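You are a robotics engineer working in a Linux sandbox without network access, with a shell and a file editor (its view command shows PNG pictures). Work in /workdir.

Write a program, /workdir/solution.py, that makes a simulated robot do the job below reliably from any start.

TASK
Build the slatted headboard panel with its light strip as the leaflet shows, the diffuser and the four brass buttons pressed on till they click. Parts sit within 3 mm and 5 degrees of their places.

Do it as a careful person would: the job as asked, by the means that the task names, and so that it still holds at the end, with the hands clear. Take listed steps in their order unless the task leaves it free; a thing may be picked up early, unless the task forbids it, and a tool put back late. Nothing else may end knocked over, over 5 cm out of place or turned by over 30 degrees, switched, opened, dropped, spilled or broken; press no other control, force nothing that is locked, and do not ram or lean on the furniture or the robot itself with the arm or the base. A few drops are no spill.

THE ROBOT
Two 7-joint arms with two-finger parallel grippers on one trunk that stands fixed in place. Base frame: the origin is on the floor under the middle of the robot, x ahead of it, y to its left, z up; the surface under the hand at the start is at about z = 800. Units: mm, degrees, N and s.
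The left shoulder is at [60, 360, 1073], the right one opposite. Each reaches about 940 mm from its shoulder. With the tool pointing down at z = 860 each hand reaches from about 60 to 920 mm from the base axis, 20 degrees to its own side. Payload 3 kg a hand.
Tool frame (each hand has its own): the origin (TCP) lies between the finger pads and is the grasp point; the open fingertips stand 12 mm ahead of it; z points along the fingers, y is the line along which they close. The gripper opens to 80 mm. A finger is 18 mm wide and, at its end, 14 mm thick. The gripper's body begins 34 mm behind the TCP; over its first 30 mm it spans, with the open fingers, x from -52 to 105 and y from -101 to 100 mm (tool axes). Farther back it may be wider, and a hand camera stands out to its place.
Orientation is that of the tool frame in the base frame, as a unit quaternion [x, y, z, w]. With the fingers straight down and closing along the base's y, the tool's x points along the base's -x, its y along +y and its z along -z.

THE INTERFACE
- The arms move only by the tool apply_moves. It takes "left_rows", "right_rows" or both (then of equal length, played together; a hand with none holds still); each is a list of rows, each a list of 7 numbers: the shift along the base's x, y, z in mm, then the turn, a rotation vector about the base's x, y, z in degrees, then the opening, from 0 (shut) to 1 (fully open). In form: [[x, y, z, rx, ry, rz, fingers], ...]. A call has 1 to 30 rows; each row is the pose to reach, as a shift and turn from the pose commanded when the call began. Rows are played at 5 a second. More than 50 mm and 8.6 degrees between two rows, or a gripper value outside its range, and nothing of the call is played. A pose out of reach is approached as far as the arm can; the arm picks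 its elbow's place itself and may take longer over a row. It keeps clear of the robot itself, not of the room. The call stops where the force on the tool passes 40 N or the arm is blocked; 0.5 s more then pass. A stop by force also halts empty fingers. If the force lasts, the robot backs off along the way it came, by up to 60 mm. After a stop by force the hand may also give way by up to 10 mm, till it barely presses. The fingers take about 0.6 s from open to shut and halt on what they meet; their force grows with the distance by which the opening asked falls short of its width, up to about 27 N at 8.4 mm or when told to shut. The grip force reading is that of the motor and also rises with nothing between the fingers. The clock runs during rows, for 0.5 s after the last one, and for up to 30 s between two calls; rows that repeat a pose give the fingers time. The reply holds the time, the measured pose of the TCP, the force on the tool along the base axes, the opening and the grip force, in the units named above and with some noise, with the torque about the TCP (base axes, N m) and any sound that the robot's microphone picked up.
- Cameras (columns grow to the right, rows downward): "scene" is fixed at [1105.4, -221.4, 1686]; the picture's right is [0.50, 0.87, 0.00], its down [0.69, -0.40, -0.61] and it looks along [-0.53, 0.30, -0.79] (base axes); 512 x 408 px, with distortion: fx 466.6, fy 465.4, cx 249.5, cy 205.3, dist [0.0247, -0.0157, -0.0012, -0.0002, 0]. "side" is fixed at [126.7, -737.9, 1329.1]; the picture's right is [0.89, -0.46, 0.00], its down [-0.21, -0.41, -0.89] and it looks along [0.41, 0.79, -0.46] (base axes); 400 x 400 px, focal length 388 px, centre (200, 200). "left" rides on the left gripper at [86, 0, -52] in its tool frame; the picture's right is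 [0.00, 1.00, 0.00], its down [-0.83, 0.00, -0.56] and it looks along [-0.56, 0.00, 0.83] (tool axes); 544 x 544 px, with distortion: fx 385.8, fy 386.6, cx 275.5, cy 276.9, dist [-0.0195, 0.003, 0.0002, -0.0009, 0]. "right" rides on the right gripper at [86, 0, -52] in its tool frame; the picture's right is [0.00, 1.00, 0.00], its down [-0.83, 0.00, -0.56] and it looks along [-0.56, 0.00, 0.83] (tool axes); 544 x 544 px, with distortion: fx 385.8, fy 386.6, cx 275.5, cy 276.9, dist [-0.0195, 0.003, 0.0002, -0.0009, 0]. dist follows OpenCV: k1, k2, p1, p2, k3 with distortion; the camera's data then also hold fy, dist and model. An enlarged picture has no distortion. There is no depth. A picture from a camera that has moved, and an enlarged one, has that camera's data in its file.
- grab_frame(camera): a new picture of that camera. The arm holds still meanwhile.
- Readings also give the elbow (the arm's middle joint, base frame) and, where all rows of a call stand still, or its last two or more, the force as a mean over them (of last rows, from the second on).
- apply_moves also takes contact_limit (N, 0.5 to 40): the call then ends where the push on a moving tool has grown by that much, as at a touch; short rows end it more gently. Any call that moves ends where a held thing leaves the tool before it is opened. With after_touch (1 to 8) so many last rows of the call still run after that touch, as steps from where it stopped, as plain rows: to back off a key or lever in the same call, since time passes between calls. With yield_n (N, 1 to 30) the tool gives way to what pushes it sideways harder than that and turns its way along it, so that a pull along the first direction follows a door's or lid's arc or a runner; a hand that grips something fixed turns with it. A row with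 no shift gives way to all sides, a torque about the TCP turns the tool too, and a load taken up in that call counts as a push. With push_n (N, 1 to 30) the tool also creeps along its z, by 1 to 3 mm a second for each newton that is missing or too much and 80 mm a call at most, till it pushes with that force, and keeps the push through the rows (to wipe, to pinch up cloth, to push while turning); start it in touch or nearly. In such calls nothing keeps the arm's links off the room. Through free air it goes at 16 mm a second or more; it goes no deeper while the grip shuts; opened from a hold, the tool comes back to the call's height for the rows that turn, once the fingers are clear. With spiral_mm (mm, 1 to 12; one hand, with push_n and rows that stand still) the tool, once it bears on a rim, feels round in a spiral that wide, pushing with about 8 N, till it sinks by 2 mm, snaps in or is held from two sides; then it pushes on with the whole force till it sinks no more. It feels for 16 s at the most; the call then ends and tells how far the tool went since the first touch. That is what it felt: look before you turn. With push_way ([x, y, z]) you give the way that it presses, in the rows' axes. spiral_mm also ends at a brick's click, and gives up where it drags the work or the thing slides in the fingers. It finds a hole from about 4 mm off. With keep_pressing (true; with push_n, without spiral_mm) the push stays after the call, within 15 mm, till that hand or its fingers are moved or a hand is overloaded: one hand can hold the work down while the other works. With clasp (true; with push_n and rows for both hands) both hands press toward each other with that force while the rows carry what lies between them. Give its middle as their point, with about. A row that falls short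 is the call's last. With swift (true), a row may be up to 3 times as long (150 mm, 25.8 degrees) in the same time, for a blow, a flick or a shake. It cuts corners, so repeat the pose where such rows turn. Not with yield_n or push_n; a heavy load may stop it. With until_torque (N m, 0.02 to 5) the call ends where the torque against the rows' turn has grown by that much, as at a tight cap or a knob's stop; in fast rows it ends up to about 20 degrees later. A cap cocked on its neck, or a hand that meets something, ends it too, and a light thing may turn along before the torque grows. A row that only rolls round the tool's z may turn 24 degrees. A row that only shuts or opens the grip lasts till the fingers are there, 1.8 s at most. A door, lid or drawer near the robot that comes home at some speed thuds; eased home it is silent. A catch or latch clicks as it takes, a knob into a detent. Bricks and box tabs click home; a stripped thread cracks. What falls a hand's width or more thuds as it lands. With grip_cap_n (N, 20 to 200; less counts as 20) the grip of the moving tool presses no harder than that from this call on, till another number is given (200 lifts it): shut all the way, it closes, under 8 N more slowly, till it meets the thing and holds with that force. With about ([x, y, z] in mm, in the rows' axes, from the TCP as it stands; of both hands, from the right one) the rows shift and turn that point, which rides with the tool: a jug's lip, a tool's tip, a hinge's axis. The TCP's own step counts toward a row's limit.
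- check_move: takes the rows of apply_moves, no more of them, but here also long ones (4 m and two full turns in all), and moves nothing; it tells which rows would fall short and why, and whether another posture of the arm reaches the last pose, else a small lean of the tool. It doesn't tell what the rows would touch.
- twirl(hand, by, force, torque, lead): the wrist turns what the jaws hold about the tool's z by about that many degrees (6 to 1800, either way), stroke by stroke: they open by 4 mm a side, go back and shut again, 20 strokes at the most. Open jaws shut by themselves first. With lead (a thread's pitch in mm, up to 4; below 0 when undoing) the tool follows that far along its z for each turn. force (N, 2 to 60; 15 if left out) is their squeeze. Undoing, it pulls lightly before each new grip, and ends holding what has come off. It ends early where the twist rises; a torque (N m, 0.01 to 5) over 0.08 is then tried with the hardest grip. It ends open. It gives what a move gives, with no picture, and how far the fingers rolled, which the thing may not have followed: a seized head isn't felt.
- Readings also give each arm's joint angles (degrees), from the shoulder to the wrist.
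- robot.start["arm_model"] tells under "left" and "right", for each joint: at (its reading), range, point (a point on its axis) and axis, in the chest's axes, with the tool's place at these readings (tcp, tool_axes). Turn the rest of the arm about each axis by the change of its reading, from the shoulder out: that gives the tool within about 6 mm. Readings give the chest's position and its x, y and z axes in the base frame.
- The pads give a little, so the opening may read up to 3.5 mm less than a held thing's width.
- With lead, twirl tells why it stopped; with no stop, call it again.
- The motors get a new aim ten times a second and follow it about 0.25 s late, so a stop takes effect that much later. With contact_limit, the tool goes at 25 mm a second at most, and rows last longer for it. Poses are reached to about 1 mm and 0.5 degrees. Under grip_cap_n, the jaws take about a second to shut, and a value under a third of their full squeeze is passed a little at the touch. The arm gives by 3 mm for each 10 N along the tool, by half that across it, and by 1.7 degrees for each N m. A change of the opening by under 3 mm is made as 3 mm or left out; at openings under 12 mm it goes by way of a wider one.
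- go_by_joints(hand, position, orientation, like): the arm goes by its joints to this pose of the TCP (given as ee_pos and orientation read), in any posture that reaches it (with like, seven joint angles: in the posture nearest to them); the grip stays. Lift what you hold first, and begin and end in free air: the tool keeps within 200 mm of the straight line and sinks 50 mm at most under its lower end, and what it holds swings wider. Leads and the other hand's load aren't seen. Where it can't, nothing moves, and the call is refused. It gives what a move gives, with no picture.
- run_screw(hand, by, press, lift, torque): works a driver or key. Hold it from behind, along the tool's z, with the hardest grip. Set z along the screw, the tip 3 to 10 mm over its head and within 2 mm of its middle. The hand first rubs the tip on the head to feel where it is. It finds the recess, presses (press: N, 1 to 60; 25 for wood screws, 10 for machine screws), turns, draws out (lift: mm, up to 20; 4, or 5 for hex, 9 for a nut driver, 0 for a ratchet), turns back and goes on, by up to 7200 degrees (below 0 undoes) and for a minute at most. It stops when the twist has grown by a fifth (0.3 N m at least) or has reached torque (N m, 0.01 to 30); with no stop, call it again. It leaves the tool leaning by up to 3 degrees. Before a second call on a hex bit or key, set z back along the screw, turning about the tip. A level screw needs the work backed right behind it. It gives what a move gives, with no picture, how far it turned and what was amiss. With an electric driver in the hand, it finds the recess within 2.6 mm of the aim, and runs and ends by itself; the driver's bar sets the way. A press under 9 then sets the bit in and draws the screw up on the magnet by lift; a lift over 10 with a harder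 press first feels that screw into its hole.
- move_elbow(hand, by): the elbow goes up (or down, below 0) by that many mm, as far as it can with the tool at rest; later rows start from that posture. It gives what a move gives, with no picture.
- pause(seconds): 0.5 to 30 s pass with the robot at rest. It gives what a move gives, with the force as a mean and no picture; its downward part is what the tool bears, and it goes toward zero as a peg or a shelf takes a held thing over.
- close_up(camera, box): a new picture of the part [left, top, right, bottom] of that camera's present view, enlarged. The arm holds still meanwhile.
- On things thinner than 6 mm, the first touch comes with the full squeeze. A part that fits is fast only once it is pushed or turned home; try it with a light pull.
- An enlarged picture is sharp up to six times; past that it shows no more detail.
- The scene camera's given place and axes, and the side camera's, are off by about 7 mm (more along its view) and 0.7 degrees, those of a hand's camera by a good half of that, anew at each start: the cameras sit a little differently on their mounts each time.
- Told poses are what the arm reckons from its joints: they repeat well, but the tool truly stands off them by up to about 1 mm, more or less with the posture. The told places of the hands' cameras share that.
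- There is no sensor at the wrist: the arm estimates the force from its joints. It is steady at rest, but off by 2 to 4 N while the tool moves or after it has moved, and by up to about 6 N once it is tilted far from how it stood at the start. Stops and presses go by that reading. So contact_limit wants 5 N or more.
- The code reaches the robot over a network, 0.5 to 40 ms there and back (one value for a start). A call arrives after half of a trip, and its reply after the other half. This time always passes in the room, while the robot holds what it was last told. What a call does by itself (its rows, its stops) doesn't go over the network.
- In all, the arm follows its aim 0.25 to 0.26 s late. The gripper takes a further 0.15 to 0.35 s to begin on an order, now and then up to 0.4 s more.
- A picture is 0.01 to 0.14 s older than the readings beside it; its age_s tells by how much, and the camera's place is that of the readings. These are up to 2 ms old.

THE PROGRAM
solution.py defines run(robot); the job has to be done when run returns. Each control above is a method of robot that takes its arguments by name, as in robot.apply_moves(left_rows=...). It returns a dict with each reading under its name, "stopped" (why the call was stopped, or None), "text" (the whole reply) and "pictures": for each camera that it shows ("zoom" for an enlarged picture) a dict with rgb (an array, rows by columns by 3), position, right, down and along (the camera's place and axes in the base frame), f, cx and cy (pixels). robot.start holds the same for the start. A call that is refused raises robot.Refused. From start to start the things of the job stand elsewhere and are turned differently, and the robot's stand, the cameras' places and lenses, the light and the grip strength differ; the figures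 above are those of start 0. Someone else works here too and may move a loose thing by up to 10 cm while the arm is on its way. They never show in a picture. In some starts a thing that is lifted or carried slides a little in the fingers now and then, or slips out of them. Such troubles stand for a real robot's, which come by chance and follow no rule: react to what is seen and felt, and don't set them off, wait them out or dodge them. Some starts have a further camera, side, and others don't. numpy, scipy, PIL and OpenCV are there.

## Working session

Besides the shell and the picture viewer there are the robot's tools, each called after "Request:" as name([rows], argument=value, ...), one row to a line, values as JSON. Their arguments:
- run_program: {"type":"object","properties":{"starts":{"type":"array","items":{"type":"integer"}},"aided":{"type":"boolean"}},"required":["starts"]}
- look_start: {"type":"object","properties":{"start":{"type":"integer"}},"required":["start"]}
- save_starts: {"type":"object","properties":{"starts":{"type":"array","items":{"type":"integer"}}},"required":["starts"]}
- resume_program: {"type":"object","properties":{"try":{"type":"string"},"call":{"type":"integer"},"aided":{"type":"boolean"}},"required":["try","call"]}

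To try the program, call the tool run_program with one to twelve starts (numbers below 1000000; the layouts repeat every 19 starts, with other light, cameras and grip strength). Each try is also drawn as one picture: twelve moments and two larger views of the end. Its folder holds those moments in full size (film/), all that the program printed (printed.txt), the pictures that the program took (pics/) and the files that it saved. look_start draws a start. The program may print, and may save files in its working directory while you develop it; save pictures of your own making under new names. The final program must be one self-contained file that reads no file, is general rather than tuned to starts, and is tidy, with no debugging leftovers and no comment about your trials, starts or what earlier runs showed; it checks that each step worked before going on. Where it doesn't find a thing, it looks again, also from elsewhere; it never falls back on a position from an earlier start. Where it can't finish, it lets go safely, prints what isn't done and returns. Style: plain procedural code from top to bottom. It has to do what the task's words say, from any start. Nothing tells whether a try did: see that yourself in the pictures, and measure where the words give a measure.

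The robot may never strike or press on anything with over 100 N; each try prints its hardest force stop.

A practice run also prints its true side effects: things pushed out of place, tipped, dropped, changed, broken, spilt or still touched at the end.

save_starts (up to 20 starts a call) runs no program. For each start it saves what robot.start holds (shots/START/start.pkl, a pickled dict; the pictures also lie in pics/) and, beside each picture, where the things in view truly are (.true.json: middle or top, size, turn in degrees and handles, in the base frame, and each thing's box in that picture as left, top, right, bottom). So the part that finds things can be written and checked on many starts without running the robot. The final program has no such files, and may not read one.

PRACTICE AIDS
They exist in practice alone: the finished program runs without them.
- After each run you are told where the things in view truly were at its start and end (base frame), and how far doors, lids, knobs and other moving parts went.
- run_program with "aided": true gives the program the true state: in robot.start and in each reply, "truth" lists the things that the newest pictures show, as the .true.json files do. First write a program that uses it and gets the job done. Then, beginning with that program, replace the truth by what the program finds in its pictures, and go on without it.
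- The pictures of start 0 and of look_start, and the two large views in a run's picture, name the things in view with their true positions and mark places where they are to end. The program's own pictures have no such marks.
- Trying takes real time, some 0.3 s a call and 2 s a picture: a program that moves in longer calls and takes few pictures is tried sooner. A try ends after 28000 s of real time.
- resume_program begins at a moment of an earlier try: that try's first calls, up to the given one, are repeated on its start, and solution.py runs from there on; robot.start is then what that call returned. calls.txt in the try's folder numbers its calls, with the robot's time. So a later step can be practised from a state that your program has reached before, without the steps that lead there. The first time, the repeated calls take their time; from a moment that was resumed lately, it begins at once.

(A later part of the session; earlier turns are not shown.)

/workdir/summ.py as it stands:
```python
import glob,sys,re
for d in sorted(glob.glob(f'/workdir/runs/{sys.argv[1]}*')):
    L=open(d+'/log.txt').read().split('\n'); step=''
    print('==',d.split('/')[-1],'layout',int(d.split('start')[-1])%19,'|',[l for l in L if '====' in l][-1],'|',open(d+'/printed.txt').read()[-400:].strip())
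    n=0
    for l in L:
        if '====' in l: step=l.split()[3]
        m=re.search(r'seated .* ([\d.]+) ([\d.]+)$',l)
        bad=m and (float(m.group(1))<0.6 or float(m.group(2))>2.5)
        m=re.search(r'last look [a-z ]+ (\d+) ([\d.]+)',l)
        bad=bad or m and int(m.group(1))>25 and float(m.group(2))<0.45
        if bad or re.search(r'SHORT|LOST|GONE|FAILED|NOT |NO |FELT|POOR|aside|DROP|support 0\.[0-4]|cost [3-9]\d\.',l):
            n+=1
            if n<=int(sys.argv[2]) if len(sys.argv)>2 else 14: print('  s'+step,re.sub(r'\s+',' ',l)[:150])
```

Request:
run_program(starts=[58,62,63,65,66,67,68,69,70,71,75,78])

```text
start 58: the program ran to its end; ended at 908 s after 515 calls; force stops 1, the hardest at 40 N; side effects: none; picture: runs/016_start58/film.png
truly, at the start (base frame, mm): notched batten middle [452.0, -220.0, 822.0], turned 0.0 degrees; oak capping rail middle [452.0, -330.0, 831.0], turned 0.0 degrees; notched batten middle [452.0, -273.0, 822.0], turned 0.0 degrees; oak capping rail middle [452.0, -392.0, 831.0], turned 0.0 degrees; walnut slat middle [312.0, 319.0, 825.0], turned -15.0 degrees; oak slat middle [580.0, 376.0, 825.0], turned -167.0 degrees; oak slat middle [424.0, 255.0, 825.0], turned 0.0 degrees; oak slat middle [475.0, 255.0, 825.0], turned 0.0 degrees; walnut slat middle [526.0, 255.0, 825.0], turned 0.0 degrees; oak slat middle [662.0, 228.0, 820.0], turned 80.0 degrees; aluminium light channel middle [457.0, 435.0, 820.0], turned -27.0 degrees; light strip middle [322.0, 68.0, 817.0], turned 0.0 degrees; opal diffuser middle [322.0, -108.0, 816.0], turned 0.0 degrees; brass cover button middle [604.0, -505.0, 809.0], turned -152.0 degrees; brass cover button middle [625.0, -268.0, 807.0],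 turned -131.0 degrees; brass cover button middle [468.0, -489.0, 809.0], turned -176.0 degrees
truly, at the end (base frame, mm): notched batten middle [525.0, -21.0, 834.0], turned 90.0 degrees; oak capping rail middle [567.0, -20.0, 843.0], turned 90.0 degrees; notched batten middle [435.0, -21.0, 834.0], turned 90.0 degrees; oak capping rail middle [392.0, -21.0, 843.0], turned -90.0 degrees; walnut slat middle [480.0, 51.0, 842.0], turned -90.0 degrees; oak slat middle [480.0, 87.0, 842.0], turned -90.0 degrees; oak slat middle [479.0, -57.0, 842.0], turned 90.0 degrees; oak slat middle [479.0, -129.0, 842.0], turned -90.0 degrees; walnut slat middle [480.0, -93.0, 842.0], turned -90.0 degrees; oak slat middle [480.0, 15.0, 842.0], turned 90.0 degrees; aluminium light channel middle [480.0, -21.0, 838.0], turned -90.0 degrees; light strip middle [481.0, -20.0, 847.0], turned 90.0 degrees; opal diffuser middle [480.0, -21.0, 852.0], turned 90.0 degrees; brass cover button middle [573.0, 90.0, 870.0], turned 153.0 degrees; brass cover button middle [387.0, -131.0, 870.0], turned 138.0 degrees; brass cover button middle [387.0, 89.0, 870.0], turned 16.0 degrees

start 62: the program ran to its end; ended at 947 s after 517 calls; force stops 0; side effects: none; picture: runs/016_start62/film.png
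truly, at the start (base frame, mm): notched batten middle [502.0, -120.0, 822.0], turned 0.0 degrees; oak capping rail middle [502.0, -230.0, 831.0], turned 0.0 degrees; notched batten middle [502.0, -173.0, 822.0], turned 0.0 degrees; oak capping rail middle [502.0, -292.0, 831.0], turned 0.0 degrees; walnut slat middle [333.0, 449.0, 825.0], turned 170.0 degrees; oak slat middle [423.0, 355.0, 825.0], turned 0.0 degrees; oak slat middle [474.0, 355.0, 825.0], turned 0.0 degrees; oak slat middle [525.0, 355.0, 825.0], turned 0.0 degrees; walnut slat middle [576.0, 355.0, 825.0], turned 0.0 degrees; oak slat middle [627.0, 355.0, 825.0], turned 0.0 degrees; aluminium light channel middle [567.0, 506.0, 821.0], turned 99.0 degrees; light strip middle [372.0, 168.0, 817.0], turned 0.0 degrees; opal diffuser middle [372.0, -8.0, 816.0], turned 0.0 degrees; brass cover button middle [607.0, -391.0, 807.0], turned -104.0 degrees; brass cover button middle [671.0, -364.0, 807.0], turned -97.0 degrees; brass cover button middle [505.0, -394.0, 807.0], turned 127.0 degrees
truly, at the end (base frame, mm): notched batten middle [576.0, 79.0, 834.0], turned 90.0 degrees; oak capping rail middle [619.0, 79.0, 843.0], turned 90.0 degrees; notched batten middle [486.0, 79.0, 834.0], turned -90.0 degrees; oak capping rail middle [443.0, 80.0, 843.0], turned -90.0 degrees; walnut slat middle [531.0, 151.0, 842.0], turned 90.0 degrees; oak slat middle [531.0, 188.0, 842.0], turned -90.0 degrees; oak slat middle [531.0, 44.0, 842.0], turned -90.0 degrees; oak slat middle [532.0, -29.0, 842.0], turned -90.0 degrees; walnut slat middle [532.0, 7.0, 842.0], turned 90.0 degrees; oak slat middle [531.0, 115.0, 842.0], turned -90.0 degrees; aluminium light channel middle [531.0, 79.0, 838.0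], turned 90.0 degrees; light strip middle [532.0, 79.0, 847.0], turned 90.0 degrees; opal diffuser middle [531.0, 79.0, 852.0], turned 90.0 degrees; brass cover button middle [624.0, -30.0, 870.0], turned 61.0 degrees; brass cover button middle [671.0, -364.0, 807.0], turned -97.0 degrees; brass cover button middle [437.0, 190.0, 870.0], turned 123.0 degrees
Not done: button

start 63: the program ran to its end; ended at 636 s after 349 calls; force stops 0; side effects: none; picture: runs/016_start63/film.png
truly, at the start (base frame, mm): notched batten middle [527.0, -18.0, 822.0], turned 178.0 degrees; oak capping rail middle [552.0, -130.0, 831.0], turned 0.0 degrees; notched batten middle [552.0, -73.0, 822.0], turned 0.0 degrees; oak capping rail middle [552.0, -192.0, 831.0], turned 0.0 degrees; walnut slat middle [422.0, 455.0, 825.0], turned 0.0 degrees; oak slat middle [473.0, 455.0, 825.0], turned 0.0 degrees; oak slat middle [524.0, 455.0, 825.0], turned 0.0 degrees; oak slat middle [575.0, 455.0, 825.0], turned 0.0 degrees; walnut slat middle [765.0, 485.0, 820.0], turned 46.0 degrees; oak slat middle [677.0, 455.0, 825.0], turned 0.0 degrees; aluminium light channel middle [520.0, 639.0, 819.0], turned -68.0 degrees; light strip middle [422.0, 268.0, 817.0], turned 0.0 degrees; opal diffuser middle [422.0, 92.0, 816.0], turned 0.0 degrees; brass cover button middle [502.0, -245.0, 819.0], turned -14.0 degrees; brass cover button middle [602.0, -286.0, 807.0], turned 149.0 degrees; brass cover button middle [616.0, -249.0, 819.0], turned -17.0 degrees
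truly, at the end (base frame, mm): notched batten middle [625.0, 179.0, 834.0], turned -90.0 degrees; oak capping rail middle [552.0, -130.0, 831.0], turned 0.0 degrees; notched batten middle [535.0, 180.0, 834.0], turned -90.0 degrees; oak capping rail middle [552.0, -192.0, 831.0], turned 0.0 degrees; walnut slat middle [581.0, 107.0, 842.0], turned 90.0 degrees; oak slat middle [581.0, 287.0, 842.0], turned -90.0 degrees; oak slat middle [580.0, 143.0, 842.0], turned -90.0 degrees; oak slat middle [581.0, 71.0, 842.0], turned -90.0 degrees; walnut slat middle [765.0, 485.0, 820.0], turned 46.0 degrees; oak slat middle [581.0, 216.0, 842.0], turned 90.0 degrees; aluminium light channel middle [581.0, 179.0, 838.0], turned -90.0 degrees; light strip middle [581.0, 179.0, 847.0], turned 90.0 degrees; opal diffuser middle [581.0, 179.0, 852.0], turned 90.0 degrees; brass cover button middle [447.0, -284.0, 807.0], turned -34.0 degrees; socket tester middle [700.0, -643.0, 940.0], turned 180.0 degrees
Not done: walnut slat, rail, rail, button, button, button, button

start 65: the program ran to its end; ended at 1080 s after 573 calls; force stops 0; side effects: none; picture: runs/016_start65/film.png
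truly, at the start (base frame, mm): notched batten middle [602.0, -170.0, 822.0], turned 0.0 degrees; oak capping rail middle [602.0, -280.0, 831.0], turned 0.0 degrees; notched batten middle [602.0, -223.0, 822.0], turned 0.0 degrees; oak capping rail middle [602.0, -342.0, 831.0], turned 0.0 degrees; walnut slat middle [472.0, 305.0, 825.0], turned 0.0 degrees; oak slat middle [511.0, 511.0, 810.0], turned -83.0 degrees; oak slat middle [574.0, 305.0, 825.0], turned 0.0 degrees; oak slat middle [625.0, 305.0, 825.0], turned 0.0 degrees; walnut slat middle [676.0, 305.0, 825.0], turned 0.0 degrees; oak slat middle [808.0, 336.0, 814.0], turned 14.0 degrees; aluminium light channel middle [658.0, 486.0, 820.0], turned 162.0 degrees; light strip middle [472.0, 118.0, 817.0], turned 0.0 degrees; opal diffuser middle [472.0, -58.0, 816.0], turned 0.0 degrees; brass cover button middle [481.0, -441.0, 807.0], turned -136.0 degrees; brass cover button middle [528.0, -428.0, 809.0], turned -1.0 degrees; brass cover button middle [658.0, -440.0, 807.0], turned 124.0 degrees
truly, at the end (base frame, mm): notched batten middle [676.0, 30.0, 834.0], turned 90.0 degrees; oak capping rail middle [718.0, 31.0, 843.0], turned 90.0 degrees; notched batten middle [586.0, 30.0, 834.0], turned 90.0 degrees; oak capping rail middle [542.0, 30.0, 843.0], turned -90.0 degrees; walnut slat middle [631.0, 102.0, 842.0], turned 90.0 degrees; oak slat middle [631.0, 138.0, 842.0], turned 90.0 degrees; oak slat middle [631.0, -6.0, 842.0], turned -90.0 degrees; oak slat middle [631.0, -78.0, 842.0], turned -90.0 degrees; walnut slat middle [631.0, -42.0, 842.0], turned -90.0 degrees; oak slat middle [631.0, 66.0, 842.0], turned 90.0 degrees; aluminium light channel middle [631.0, 30.0, 838.0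], turned 90.0 degrees; light strip middle [631.0, 30.0, 847.0], turned 90.0 degrees; opal diffuser middle [631.0, 30.0, 852.0], turned 90.0 degrees; brass cover button middle [537.0, 141.0, 870.0], turned -135.0 degrees; brass cover button middle [537.0, -79.0, 870.0], turned -149.0 degrees; brass cover button middle [723.0, -79.0, 870.0], turned 110.0 degrees

start 66: the program ran to its end; ended at 989 s after 544 calls; force stops 0; side effects: none; picture: runs/016_start66/film.png
truly, at the start (base frame, mm): notched batten middle [602.0, -120.0, 822.0], turned 0.0 degrees; oak capping rail middle [602.0, -230.0, 831.0], turned 0.0 degrees; notched batten middle [602.0, -173.0, 822.0], turned 0.0 degrees; oak capping rail middle [602.0, -292.0, 831.0], turned 0.0 degrees; walnut slat middle [513.0, 541.0, 824.0], turned 170.0 degrees; oak slat middle [523.0, 355.0, 825.0], turned 0.0 degrees; oak slat middle [574.0, 355.0, 825.0], turned 0.0 degrees; oak slat middle [625.0, 355.0, 825.0], turned 0.0 degrees; walnut slat middle [676.0, 355.0, 825.0], turned 0.0 degrees; oak slat middle [727.0, 355.0, 825.0], turned 0.0 degrees; aluminium light channel middle [715.0, 500.0, 821.0], turned 79.0 degrees; light strip middle [472.0, 168.0, 817.0], turned 0.0 degrees; opal diffuser middle [472.0, -8.0, 816.0], turned 0.0 degrees; brass cover button middle [765.0, -382.0, 807.0], turned 19.0 degrees; brass cover button middle [598.0, -367.0, 819.0], turned -4.0 degrees; brass cover button middle [536.0, -397.0, 807.0], turned 156.0 degrees
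truly, at the end (base frame, mm): notched batten middle [676.0, 79.0, 834.0], turned 90.0 degrees; oak capping rail middle [719.0, 79.0, 843.0], turned 90.0 degrees; notched batten middle [586.0, 79.0, 834.0], turned 90.0 degrees; oak capping rail middle [543.0, 81.0, 843.0], turned -90.0 degrees; walnut slat middle [631.0, 151.0, 842.0], turned 90.0 degrees; oak slat middle [631.0, 188.0, 842.0], turned -90.0 degrees; oak slat middle [631.0, 44.0, 842.0], turned -90.0 degrees; oak slat middle [631.0, -29.0, 842.0], turned 90.0 degrees; walnut slat middle [632.0, 7.0, 842.0], turned 90.0 degrees; oak slat middle [631.0, 115.0, 842.0], turned 90.0 degrees; aluminium light channel middle [631.0, 79.0, 838.0], turned 90.0 degrees; light strip middle [632.0, 79.0, 847.0], turned 90.0 degrees; opal diffuser middle [631.0, 79.0, 852.0], turned 90.0 degrees; brass cover button middle [790.0, -385.0, 807.0], turned 17.0 degrees; brass cover button middle [538.0, -30.0, 870.0], turned 98.0 degrees; brass cover button middle [538.0, 190.0, 870.0], turned -39.0 degrees
Not done: channel, button

start 67: the program ran to its end; ended at 342 s after 131 calls; force stops 0; side effects: none; picture: runs/016_start67/film.png
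truly, at the start (base frame, mm): notched batten middle [552.0, -170.0, 822.0], turned 0.0 degrees; oak capping rail middle [552.0, -280.0, 831.0], turned 0.0 degrees; notched batten middle [552.0, -223.0, 822.0], turned 0.0 degrees; oak capping rail middle [552.0, -342.0, 831.0], turned 0.0 degrees; walnut slat middle [422.0, 305.0, 825.0], turned 0.0 degrees; oak slat middle [611.0, 470.0, 825.0], turned 89.0 degrees; oak slat middle [524.0, 305.0, 825.0], turned 0.0 degrees; oak slat middle [575.0, 305.0, 825.0], turned 0.0 degrees; walnut slat middle [626.0, 305.0, 825.0], turned 0.0 degrees; oak slat middle [677.0, 305.0, 825.0], turned 0.0 degrees; aluminium light channel middle [590.0, 421.0, 821.0], turned -87.0 degrees; light strip middle [422.0, 118.0, 817.0], turned 0.0 degrees; opal diffuser middle [422.0, -58.0, 816.0], turned 0.0 degrees; brass cover button middle [688.0, -397.0, 819.0], turned -17.0 degrees; brass cover button middle [710.0, -439.0, 807.0], turned -88.0 degrees; brass cover button middle [475.0, -452.0, 807.0], turned -100.0 degrees
truly, at the end (base frame, mm): notched batten middle [625.0, 31.0, 834.0], turned -90.0 degrees; oak capping rail middle [510.0, -257.0, 831.0], turned 1.0 degrees; notched batten middle [552.0, -223.0, 822.0], turned 0.0 degrees; oak capping rail middle [552.0, -342.0, 831.0], turned 0.0 degrees; walnut slat middle [422.0, 305.0, 825.0], turned 0.0 degrees; oak slat middle [611.0, 470.0, 825.0], turned 89.0 degrees; oak slat middle [524.0, 305.0, 825.0], turned 0.0 degrees; oak slat middle [575.0, 305.0, 825.0], turned 0.0 degrees; walnut slat middle [626.0, 305.0, 825.0], turned 0.0 degrees; oak slat middle [677.0, 305.0, 825.0], turned 0.0 degrees; aluminium light channel middle [590.0, 421.0, 821.0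], turned -87.0 degrees; light strip middle [422.0, 118.0, 817.0], turned 0.0 degrees; opal diffuser middle [422.0, -58.0, 816.0], turned 0.0 degrees; brass cover button middle [688.0, -397.0, 819.0], turned -17.0 degrees; brass cover button middle [710.0, -439.0, 807.0], turned -88.0 degrees; brass cover button middle [475.0, -452.0, 807.0], turned -100.0 degrees
Not done: batten, channel, strip, diffuser, oak slat, oak slat, oak slat, oak slat, walnut slat, walnut slat, rail, rail, button, button, button, button

start 68: the program ran to its end; ended at 854 s after 471 calls; force stops 0; side effects: none; picture: runs/016_start68/film.png
truly, at the start (base frame, mm): notched batten middle [502.0, -70.0, 822.0], turned 0.0 degrees; oak capping rail middle [502.0, -180.0, 831.0], turned 0.0 degrees; notched batten middle [502.0, -123.0, 822.0], turned 0.0 degrees; oak capping rail middle [502.0, -242.0, 831.0], turned 0.0 degrees; walnut slat middle [372.0, 405.0, 825.0], turned 0.0 degrees; oak slat middle [423.0, 405.0, 825.0], turned 0.0 degrees; oak slat middle [474.0, 405.0, 825.0], turned 0.0 degrees; oak slat middle [525.0, 405.0, 825.0], turned 0.0 degrees; walnut slat middle [708.0, 452.0, 810.0], turned 23.0 degrees; oak slat middle [627.0, 405.0, 825.0], turned 0.0 degrees; aluminium light channel middle [502.0, 600.0, 809.0], turned -90.0 degrees; light strip middle [372.0, 218.0, 817.0], turned 0.0 degrees; opal diffuser middle [372.0, 42.0, 816.0], turned 0.0 degrees; brass cover button middle [474.0, -335.0, 807.0], turned 170.0 degrees; brass cover button middle [648.0, -297.0, 819.0], turned -53.0 degrees; brass cover button middle [688.0, -201.0, 807.0], turned 100.0 degrees
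truly, at the end (base frame, mm): notched batten middle [484.0, 127.0, 834.0], turned 90.0 degrees; oak capping rail middle [617.0, 127.0, 843.0], turned 90.0 degrees; notched batten middle [573.0, 127.0, 834.0], turned -90.0 degrees; oak capping rail middle [442.0, 128.0, 843.0], turned -90.0 degrees; walnut slat middle [529.0, 55.0, 842.0], turned 90.0 degrees; oak slat middle [529.0, 236.0, 842.0], turned 90.0 degrees; oak slat middle [529.0, 92.0, 842.0], turned 90.0 degrees; oak slat middle [529.0, 19.0, 842.0], turned -90.0 degrees; walnut slat middle [528.0, 199.0, 842.0], turned -90.0 degrees; oak slat middle [529.0, 163.0, 842.0], turned -90.0 degrees; aluminium light channel middle [529.0, 127.0, 838.0], turned -90.0 degrees; light strip middle [529.0, 127.0, 847.0], turned 90.0 degrees; opal diffuser middle [529.0, 127.0, 852.0], turned 90.0 degrees; brass cover button middle [436.0, 238.0, 870.0], turned 5.0 degrees; brass cover button middle [622.0, 18.0, 870.0], turned -7.0 degrees; brass cover button middle [436.0, 18.0, 870.0], turned 11.0 degrees

start 69: the program ran to its end; ended at 1079 s after 547 calls; force stops 2, the hardest at 40 N; side effects: none; picture: runs/016_start69/film.png
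truly, at the start (base frame, mm): notched batten middle [452.0, -120.0, 822.0], turned 0.0 degrees; oak capping rail middle [452.0, -230.0, 831.0], turned 0.0 degrees; notched batten middle [452.0, -173.0, 822.0], turned 0.0 degrees; oak capping rail middle [452.0, -292.0, 831.0], turned 0.0 degrees; walnut slat middle [322.0, 355.0, 825.0], turned 0.0 degrees; oak slat middle [344.0, 487.0, 825.0], turned 85.0 degrees; oak slat middle [424.0, 355.0, 825.0], turned 0.0 degrees; oak slat middle [475.0, 355.0, 825.0], turned 0.0 degrees; walnut slat middle [526.0, 355.0, 825.0], turned 0.0 degrees; oak slat middle [577.0, 355.0, 825.0], turned 0.0 degrees; aluminium light channel middle [523.0, 533.0, 820.0], turned 127.0 degrees; light strip middle [322.0, 168.0, 817.0], turned 0.0 degrees; opal diffuser middle [322.0, -8.0, 816.0], turned 0.0 degrees; brass cover button middle [537.0, -382.0, 807.0], turned -42.0 degrees; brass cover button middle [388.0, -394.0, 807.0], turned 67.0 degrees; brass cover button middle [600.0, -350.0, 819.0], turned 46.0 degrees
truly, at the end (base frame, mm): notched batten middle [526.0, 79.0, 834.0], turned 90.0 degrees; oak capping rail middle [309.0, 80.0, 831.0], turned 90.0 degrees; notched batten middle [436.0, 79.0, 834.0], turned 90.0 degrees; oak capping rail middle [449.0, -283.0, 828.0], turned -10.0 degrees; walnut slat middle [481.0, 152.0, 842.0], turned 90.0 degrees; oak slat middle [481.0, 188.0, 842.0], turned 90.0 degrees; oak slat middle [481.0, 44.0, 842.0], turned -90.0 degrees; oak slat middle [481.0, -29.0, 842.0], turned 90.0 degrees; walnut slat middle [481.0, 8.0, 842.0], turned -90.0 degrees; oak slat middle [481.0, 116.0, 842.0], turned -90.0 degrees; aluminium light channel middle [481.0, 79.0, 838.0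], turned 90.0 degrees; light strip middle [482.0, 79.0, 847.0], turned 90.0 degrees; opal diffuser middle [481.0, 79.0, 852.0], turned 90.0 degrees; brass cover button middle [537.0, -382.0, 807.0], turned -42.0 degrees; brass cover button middle [388.0, -394.0, 807.0], turned 67.0 degrees; brass cover button middle [329.0, -388.0, 809.0], turned 171.0 degrees
Not done: rail, rail, button, button, button, button

start 70: the program ran to its end; ended at 987 s after 528 calls; force stops 0; side effects: none; picture: runs/016_start70/film.png
truly, at the start (base frame, mm): notched batten middle [502.0, -120.0, 822.0], turned 0.0 degrees; oak capping rail middle [502.0, -230.0, 831.0], turned 0.0 degrees; notched batten middle [502.0, -173.0, 822.0], turned 0.0 degrees; oak capping rail middle [502.0, -292.0, 831.0], turned 0.0 degrees; walnut slat middle [372.0, 355.0, 825.0], turned 0.0 degrees; oak slat middle [423.0, 355.0, 825.0], turned 0.0 degrees; oak slat middle [474.0, 355.0, 825.0], turned 0.0 degrees; oak slat middle [525.0, 355.0, 825.0], turned 0.0 degrees; walnut slat middle [576.0, 355.0, 825.0], turned 0.0 degrees; oak slat middle [705.0, 402.0, 814.0], turned 154.0 degrees; aluminium light channel middle [565.0, 540.0, 818.0], turned 111.0 degrees; light strip middle [372.0, 168.0, 817.0], turned 0.0 degrees; opal diffuser middle [372.0, -8.0, 816.0], turned 0.0 degrees; brass cover button middle [400.0, -345.0, 819.0], turned -90.0 degrees; brass cover button middle [399.0, -402.0, 807.0], turned -116.0 degrees; brass cover button middle [540.0, -402.0, 807.0], turned 134.0 degrees
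truly, at the end (base frame, mm): notched batten middle [486.0, 79.0, 834.0], turned -90.0 degrees; oak capping rail middle [619.0, 79.0, 843.0], turned 90.0 degrees; notched batten middle [576.0, 79.0, 834.0], turned 90.0 degrees; oak capping rail middle [443.0, 79.0, 843.0], turned -90.0 degrees; walnut slat middle [531.0, 151.0, 842.0], turned 90.0 degrees; oak slat middle [531.0, 115.0, 842.0], turned -90.0 degrees; oak slat middle [531.0, 43.0, 842.0], turned -90.0 degrees; oak slat middle [531.0, -29.0, 842.0], turned 90.0 degrees; walnut slat middle [531.0, 7.0, 842.0], turned 90.0 degrees; oak slat middle [532.0, 187.0, 842.0], turned 90.0 degrees; aluminium light channel middle [531.0, 79.0, 838.0], turned 90.0 degrees; light strip middle [532.0, 78.0, 847.0], turned 90.0 degrees; opal diffuser middle [531.0, 79.0, 852.0], turned 90.0 degrees; brass cover button middle [438.0, -30.0, 870.0], turned 70.0 degrees; brass cover button middle [624.0, 190.0, 870.0], turned -156.0 degrees; brass cover button middle [624.0, -30.0, 870.0], turned 19.0 degrees

start 71: the program ran to its end; ended at 815 s after 475 calls; force stops 0; side effects: none; picture: runs/016_start71/film.png
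truly, at the start (base frame, mm): notched batten middle [452.0, -220.0, 822.0], turned 0.0 degrees; oak capping rail middle [452.0, -330.0, 831.0], turned 0.0 degrees; notched batten middle [452.0, -273.0, 822.0], turned 0.0 degrees; oak capping rail middle [452.0, -392.0, 831.0], turned 0.0 degrees; walnut slat middle [322.0, 255.0, 825.0], turned 0.0 degrees; oak slat middle [373.0, 255.0, 825.0], turned 0.0 degrees; oak slat middle [424.0, 255.0, 825.0], turned 0.0 degrees; oak slat middle [475.0, 255.0, 825.0], turned 0.0 degrees; walnut slat middle [526.0, 255.0, 825.0], turned 0.0 degrees; oak slat middle [654.0, 308.0, 820.0], turned -62.0 degrees; aluminium light channel middle [384.0, 440.0, 820.0], turned 150.0 degrees; light strip middle [322.0, 68.0, 817.0], turned 0.0 degrees; opal diffuser middle [322.0, -108.0, 816.0], turned 0.0 degrees; brass cover button middle [467.0, -456.0, 819.0], turned -49.0 degrees; brass cover button middle [531.0, -442.0, 819.0], turned 166.0 degrees; brass cover button middle [363.0, -503.0, 807.0], turned -20.0 degrees
truly, at the end (base frame, mm): notched batten middle [525.0, -21.0, 834.0], turned 90.0 degrees; oak capping rail middle [568.0, -21.0, 843.0], turned 90.0 degrees; notched batten middle [435.0, -22.0, 834.0], turned -90.0 degrees; oak capping rail middle [392.0, -21.0, 843.0], turned -90.0 degrees; walnut slat middle [480.0, 50.0, 842.0], turned -90.0 degrees; oak slat middle [480.0, 14.0, 842.0], turned -90.0 degrees; oak slat middle [481.0, -57.0, 842.0], turned 90.0 degrees; oak slat middle [480.0, -130.0, 842.0], turned -90.0 degrees; walnut slat middle [480.0, -94.0, 842.0], turned -90.0 degrees; oak slat middle [480.0, 87.0, 842.0], turned -90.0 degrees; aluminium light channel middle [480.0, -22.0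, 838.0], turned 90.0 degrees; light strip middle [480.0, -22.0, 847.0], turned 90.0 degrees; opal diffuser middle [480.0, -22.0, 852.0], turned 90.0 degrees; brass cover button middle [387.0, -131.0, 870.0], turned 9.0 degrees; brass cover button middle [387.0, 89.0, 870.0], turned -44.0 degrees; brass cover button middle [573.0, 89.0, 870.0], turned -35.0 degrees

start 75: the program ran to its end; ended at 1258 s after 678 calls; force stops 0; side effects: none; picture: runs/016_start75/film.png
truly, at the start (base frame, mm): notched batten middle [452.0, -170.0, 822.0], turned 0.0 degrees; oak capping rail middle [444.0, -269.0, 831.0], turned 179.0 degrees; notched batten middle [424.0, -213.0, 822.0], turned -3.0 degrees; oak capping rail middle [452.0, -342.0, 831.0], turned 0.0 degrees; walnut slat middle [322.0, 305.0, 825.0], turned 0.0 degrees; oak slat middle [373.0, 305.0, 825.0], turned 0.0 degrees; oak slat middle [424.0, 305.0, 825.0], turned 0.0 degrees; oak slat middle [475.0, 305.0, 825.0], turned 0.0 degrees; walnut slat middle [526.0, 305.0, 825.0], turned 0.0 degrees; oak slat middle [671.0, 323.0, 820.0], turned -101.0 degrees; aluminium light channel middle [402.0, 508.0, 810.0], turned 91.0 degrees; light strip middle [322.0, 118.0, 817.0], turned 0.0 degrees; opal diffuser middle [322.0, -58.0, 816.0], turned 0.0 degrees; brass cover button middle [380.0, -460.0, 807.0], turned -30.0 degrees; brass cover button middle [399.0, -414.0, 819.0], turned -116.0 degrees; brass cover button middle [339.0, -437.0, 807.0], turned -137.0 degrees
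truly, at the end (base frame, mm): notched batten middle [436.0, 31.0, 834.0], turned -90.0 degrees; oak capping rail middle [568.0, 30.0, 843.0], turned 90.0 degrees; notched batten middle [526.0, 31.0, 834.0], turned 90.0 degrees; oak capping rail middle [393.0, 30.0, 843.0], turned -90.0 degrees; walnut slat middle [481.0, 103.0, 842.0], turned 90.0 degrees; oak slat middle [481.0, 67.0, 842.0], turned 90.0 degrees; oak slat middle [481.0, -5.0, 842.0], turned 90.0 degrees; oak slat middle [481.0, -77.0, 842.0], turned 90.0 degrees; walnut slat middle [481.0, -41.0, 842.0], turned -90.0 degrees; oak slat middle [481.0, 139.0, 842.0], turned 90.0 degrees; aluminium light channel middle [481.0, 31.0, 838.0], turned 90.0 degrees; light strip middle [481.0, 31.0, 847.0], turned 90.0 degrees; opal diffuser middle [481.0, 31.0, 852.0], turned 89.0 degrees; brass cover button middle [574.0, -79.0, 870.0], turned 104.0 degrees; brass cover button middle [388.0, -80.0, 870.0], turned -73.0 degrees; socket tester middle [600.0, -793.0, 940.0], turned 180.0 degrees
Not done: button

start 78: the program ran to its end; ended at 850 s after 475 calls; force stops 0; side effects: none; picture: runs/016_start78/film.png
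truly, at the start (base frame, mm): notched batten middle [452.0, -170.0, 822.0], turned 0.0 degrees; oak capping rail middle [452.0, -280.0, 831.0], turned 0.0 degrees; notched batten middle [452.0, -223.0, 822.0], turned 0.0 degrees; oak capping rail middle [452.0, -342.0, 831.0], turned 0.0 degrees; walnut slat middle [322.0, 305.0, 825.0], turned 0.0 degrees; oak slat middle [373.0, 305.0, 825.0], turned 0.0 degrees; oak slat middle [424.0, 305.0, 825.0], turned 0.0 degrees; oak slat middle [475.0, 305.0, 825.0], turned 0.0 degrees; walnut slat middle [526.0, 305.0, 825.0], turned 0.0 degrees; oak slat middle [641.0, 332.0, 820.0], turned -144.0 degrees; aluminium light channel middle [454.0, 479.0, 821.0], turned 91.0 degrees; light strip middle [322.0, 118.0, 817.0], turned 0.0 degrees; opal diffuser middle [322.0, -58.0, 816.0], turned 0.0 degrees; brass cover button middle [643.0, -290.0, 807.0], turned -176.0 degrees; brass cover button middle [375.0, -457.0, 807.0], turned -93.0 degrees; brass cover button middle [493.0, -386.0, 819.0], turned 85.0 degrees
truly, at the end (base frame, mm): notched batten middle [525.0, 29.0, 834.0], turned 90.0 degrees; oak capping rail middle [567.0, 30.0, 843.0], turned 90.0 degrees; notched batten middle [435.0, 29.0, 834.0], turned 90.0 degrees; oak capping rail middle [391.0, 29.0, 843.0], turned -90.0 degrees; walnut slat middle [480.0, 102.0, 842.0], turned 90.0 degrees; oak slat middle [480.0, 65.0, 842.0], turned -90.0 degrees; oak slat middle [480.0, -6.0, 842.0], turned 90.0 degrees; oak slat middle [480.0, -79.0, 842.0], turned -90.0 degrees; walnut slat middle [480.0, -43.0, 842.0], turned 90.0 degrees; oak slat middle [480.0, 138.0, 842.0], turned -90.0 degrees; aluminium light channel middle [480.0, 29.0, 838.0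], turned 90.0 degrees; light strip middle [480.0, 29.0, 847.0], turned 90.0 degrees; opal diffuser middle [480.0, 29.0, 852.0], turned 90.0 degrees; brass cover button middle [386.0, 140.0, 870.0], turned 121.0 degrees; brass cover button middle [572.0, 140.0, 870.0], turned 27.0 degrees; brass cover button middle [387.0, -80.0, 870.0], turned 40.0 degrees
```

```bash
cd /workdir; python summ.py 016 9
```

```text
== 016_start58 layout 1 | [515] ==== step 17 end cpu 169 | 
  s4 [148] pick diffuser left cost 3.6 play 16 hold [-18. 0. 9.5] pitch 0.0 fix [ 1.32 -4.01 -0.12] 0.58 support 0.45 78
  s14 [405] aside button [-165. 120. 0.] 13.04
  s15 [434] NO GRASP button
  s15 [438] POOR ROUTE right 97.71 [ 107. -489. 166.] [ 108. -487. 42.]
  s16 [469] aside button [ 40. -230. 0.] 111.69
  s16 [486] aside button [ 40. -230. 0.] 35.4
  s16 [514] last look channel 67 0.33
== 016_start62 layout 5 | [517] ==== step 16 button cpu 229 | Not done: button
  s1 [84] SHORT right [-45. -18. 55.] 234.59 87.46 ['stopped in row 3 (right hand): the held thing left the tool; the commanded pose is now the measured on
  s1 [84] LOST batten [ -29.58 -244.92 90.56] 0.0
  s13 [403] FELT [-0.44 2.17 -0.45] [-0.8, -0.6, 2.3] ['first touch: [-1.1, 2.6, -7.6]']
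  s14 [430] SHORT right [-92. 110. 52.] 4.34 0.14 [] [42.5, 35.1, 14.8, 98.2, -11.0, 49.3, -37.6] 131.05
  s15 [442] NO GRASP button
  s15 [460] FELT [-0.18 -0.19 2.55] [0.0, 0.9, -0.6] ['irst touch: [-0.2, -0.4, -0.5]']
  s16 [467] NO GRASP button
  s16 [471] NO GRASP button
  s16 [475] NO GRASP button
== 016_start63 layout 6 | [349] ==== step 10 walnut slat cpu 167 | Not done: walnut slat, rail, rail, button, button, button, button
  s6 [214] seated oak slat [ 0.36 -0.46 -1.72] [-0.37 -0.42 0.13] 0.93 2.51
  s9 [267] GONE walnut slat [-158.39 275.19 2.92]
  s9 [296] seated walnut slat [ 0.29 0.81 -0.12] [ 2.11 0.33 -0.85] 0.76 2.62
  s10 [300] NO GRASP walnut slat
  s10 [304] NO GRASP walnut slat
  s10 [308] NO GRASP walnut slat
  s10 [312] NO GRASP walnut slat
  s10 [316] NO GRASP walnut slat
  s10 [320] NO GRASP walnut slat
== 016_start65 layout 8 | [573] ==== step 17 end cpu 196 | 
  s5 [189] seated oak slat [ 0.31 -0.7 -1.46] [-1.77 -0.36 -0.03] 0.94 2.55
  s8 [248] SHORT left [-54. 489. 41.] 4.06 0.31 ['stopped in row 4 (left hand): the held thing left the tool; the commanded pose is now the measured one'] 
  s8 [248] LOST oak slat [-120.4 480.7 26.85] 0.0
  s8 [272] pick oak slat right cost 0 play 18 hold [-41.26 0. 13.5 ] pitch 0.0 fix [ 0.15 -1.01 0.23] 0.62 support 0.3 94
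  s8 [276] aside oak slat [-165. 0. -2.] 90.0
  s13 [428] pick button right cost 46.67 play 16 hold [ 3.28 0. 10.69] pitch 54.48 fix [0.32 0.08 0.31] 0.0 support 0.76 49
  s13 [433] aside button [-100. -230. 0.] 6.25
  s15 [497] SHORT right [ 92. -107. 50.] 4.12 0.37 [] [33.2, 44.2, -13.3, 82.7, 11.3, 55.1, -48.3] 80.4
  s16 [516] aside button [ 40. -230. 0.] 111.65
== 016_start66 layout 9 | [544] ==== step 16 button cpu 216 | Not done: channel, button
  s2 [100] pick channel left cost 1.3 play 16 hold [-8. 0. 9.] pitch 0.0 fix [-1.22 -0.29 0.16] 0.64 support 0.17 178
  s3 [133] GONE strip [227.76 279.09 -17.53]
  s5 [209] FELT [ 0.1 0.81 -1.69] [2.7, -3.9, 5.3] ['first touch: [-0.3, 1.2, -0.7]']
  s5 [213] SHORT left [ -7. -107. 71.] 5.78 0.53 [] [30.1, 34.9, 5.1, 95.8, -3.4, 49.5, 35.4] 118.84
  s11 [364] seated rail [0.21 0.03 1.46] [-0.36 -0.94 -0.15] 0.91 2.72
  s12 [388] seated rail [-0.47 0.04 2.19] [-0.21 -0.39 -0.13] 0.95 3.0
  s12 [397] seated rail [0.05 0.23 1.54] [-0.2 -1.32 -0.11] 0.95 2.54
  s13 [419] FELT [ 0.75 -0.26 -1.11] [-4.5, -5.8, 8.0] ['first touch: [0.3, -0.7, -7.1]']
  s15 [459] pick button right cost 36.13 play 9 hold [-9.94 0. 14.33] pitch 47.27 fix [-0.97 0.32 0.01] 0.0 support 0.9 37
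== 016_start67 layout 10 | [131] ==== step 1 batten cpu 177 | Not done: batten, channel, strip, diffuser, oak slat, oak slat, oak slat, oak slat, walnut slat, walnut slat, rail, rail, button, button, button, button
  s1 [81] TAKE FAILED [ 0.43 0.46 -29.12]
  s1 [86] NO GRASP batten
  s1 [90] NO GRASP batten
  s1 [94] NO GRASP batten
  s1 [98] NO GRASP batten
  s1 [102] NO GRASP batten
  s1 [106] NO GRASP batten
  s1 [110] NO GRASP batten
  s1 [114] NO GRASP batten
== 016_start68 layout 11 | [471] ==== step 17 end cpu 153 | 
  s0 [54] pick batten left cost 0.78 play 16 hold [-18. 0. 5.] pitch 0.0 fix [-0.16 -0.38 0.15] 0.66 support 0.19 406
  s10 [293] POOR ROUTE left 19.77 [139. 286. 147.] [195. 271. 41.]
  s10 [300] POOR ROUTE left 11.3 [194. 270. 41.] [-144. -124. 147.]
  s15 [440] FELT [ 0.94 1.9 -0.61] [0.6, 0.2, 2.3] [' first touch: [0.2, 0.7, -6.4]']
  s16 [463] FELT [ 2.28 3.63 -0.39] [0.6, 1.6, 1.9] [' first touch: [1.7, 3.1, -9.1]']
== 016_start69 layout 12 | [547] ==== step 11 rail cpu 267 | Not done: rail, rail, button, button, button, button
  s6 [219] seated oak slat [-0.05 -0.85 -1.63] [-2. -0.23 0.05] 0.94 2.69
  s11 [325] TAKE FAILED [-0.01 -0.04 -0.13]
  s11 [337] TAKE FAILED [ 0.31 -0.14 0.49]
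  s11 [350] SHORT right [ 14. -85. 146.] 217.68 162.45 ['stopped in row 5 (right hand): the held thing left the tool; the commanded pose is now the measured
  s11 [350] LOST rail [ -21.55 -252.26 64.16] 3.1
  s11 [367] SHORT right [ -78. -283. 58.] 0.37 0.45 ['stopped in row 5 (right hand): the held thing left the tool; the commanded pose is now the measured on
  s11 [367] LOST rail [ -24.47 -277.05 49.83] 27.9
  s11 [390] pick rail left cost 0 play 18 hold [-54.15 0. 19. ] pitch 0.0 fix [-0.15 2.39 -0.05] 0.45 support 0.27 98
  s11 [392] aside rail [-165. 0. 4.] 90.0
== 016_start70 layout 13 | [528] ==== step 17 end cpu 222 | 
  s0 [53] pick batten right cost 0.58 play 16 hold [-18. -0. 5.] pitch 0.0 fix [-0.26 4.38 -0.19] 1.1 support 0.3 421
  s1 [100] FELT [-0.54 -3. 0.81] [-0.4, 0.8, 1.8] ['first touch: [-0.9, -2.7, 0.0]']
  s2 [131] seated channel [-0.18 0.47 -0.96] [ 3.3 -0.65 0.36] 0.82 2.54
  s6 [229] seated oak slat [ 0.32 0.12 -1.51] [ 2.37 -0.36 -0.09] 0.83 2.58
  s13 [395] FELT [-0.54 2.65 -1.25] [-1.3, 0.9, 0.6] ['first touch: [-1.5, 2.2, -8.9]']
  s15 [428] aside button [ 40. -230. 0.] 102.51
  s15 [443] aside button [ 40. -230. 0.] 77.62
  s15 [458] aside button [ 40. -230. 0.] 76.4
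  s15 [473] aside button [ 40. -230. 0.] 42.37
== 016_start71 layout 14 | [475] ==== step 17 end cpu 143 | 
  s5 [196] seated oak slat [ 0.02 -0.36 -1.64] [-2.36 -0.6 0.2 ] 0.91 3.12
  s7 [257] seated oak slat [ 0.51 0.87 -1.68] [ 1.75 -0.32 -0.1 ] 0.91 2.87
  s13 [401] FELT [ 0.41 4.86 -0.91] [1.8, 0.7, 0.7] [' first touch: [0.7, 4.4, -9.1]']
  s14 [424] FELT [-0.7 2.86 -1.11] [0.8, 1.1, 1.5] ['first touch: [-0.6, 3.0, -8.9]']
== 016_start75 layout 18 | [678] ==== step 16 button cpu 301 | Not done: button
  s0 [52] pick batten right cost 6.61 play 4 hold [-18. 0. 5.] pitch 0.0 fix [-0.75 -2.69 0.49] 0.65 support 0.49 434
  s2 [111] GONE channel [-78.84 478.3 -13.94]
  s2 [121] pick channel left cost 17.11 play 16 hold [-67.03 0. 2.73] pitch 90.0 fix [-0.3 -0.06 0.37] 0.3 support 0.46 129
  s2 [149] aside channel [ -30. -230. -3.] 0.0
  s3 [186] GONE strip [-93.86 488.09 -18.81]
  s5 [255] SHORT left [ 8. -108. 69.] 259.42 59.31 ['stopped in row 6 (left hand): the held thing left the tool; the commanded pose is now the measured one
  s5 [255] LOST oak slat [ -4.34 142.86 85.85] 0.0
  s5 [273] SHORT left [ -8. -108. 69.] 225.97 58.1 ['stopped in row 4 (left hand): the held thing left the tool; the commanded pose is now the measured one
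  s5 [273] LOST oak slat [ 1.01 121.44 86.16] 0.0
== 016_start78 layout 2 | [475] ==== step 17 end cpu 169 | 
  s7 [226] SHORT right [-106. 267. 61.] 0.87 0.13 ['stopped in row 5 (right hand): the held thing left the tool; the commanded pose is now the measured one
  s7 [226] LOST oak slat [-105.58 274.34 47.36] 0.0
  s16 [462] SHORT right [ 91. 110. 51.] 4.14 0.38 [] [29.5, 43.6, 19.3, 85.3, -18.5, 53.7, -35.4] 88.03
```

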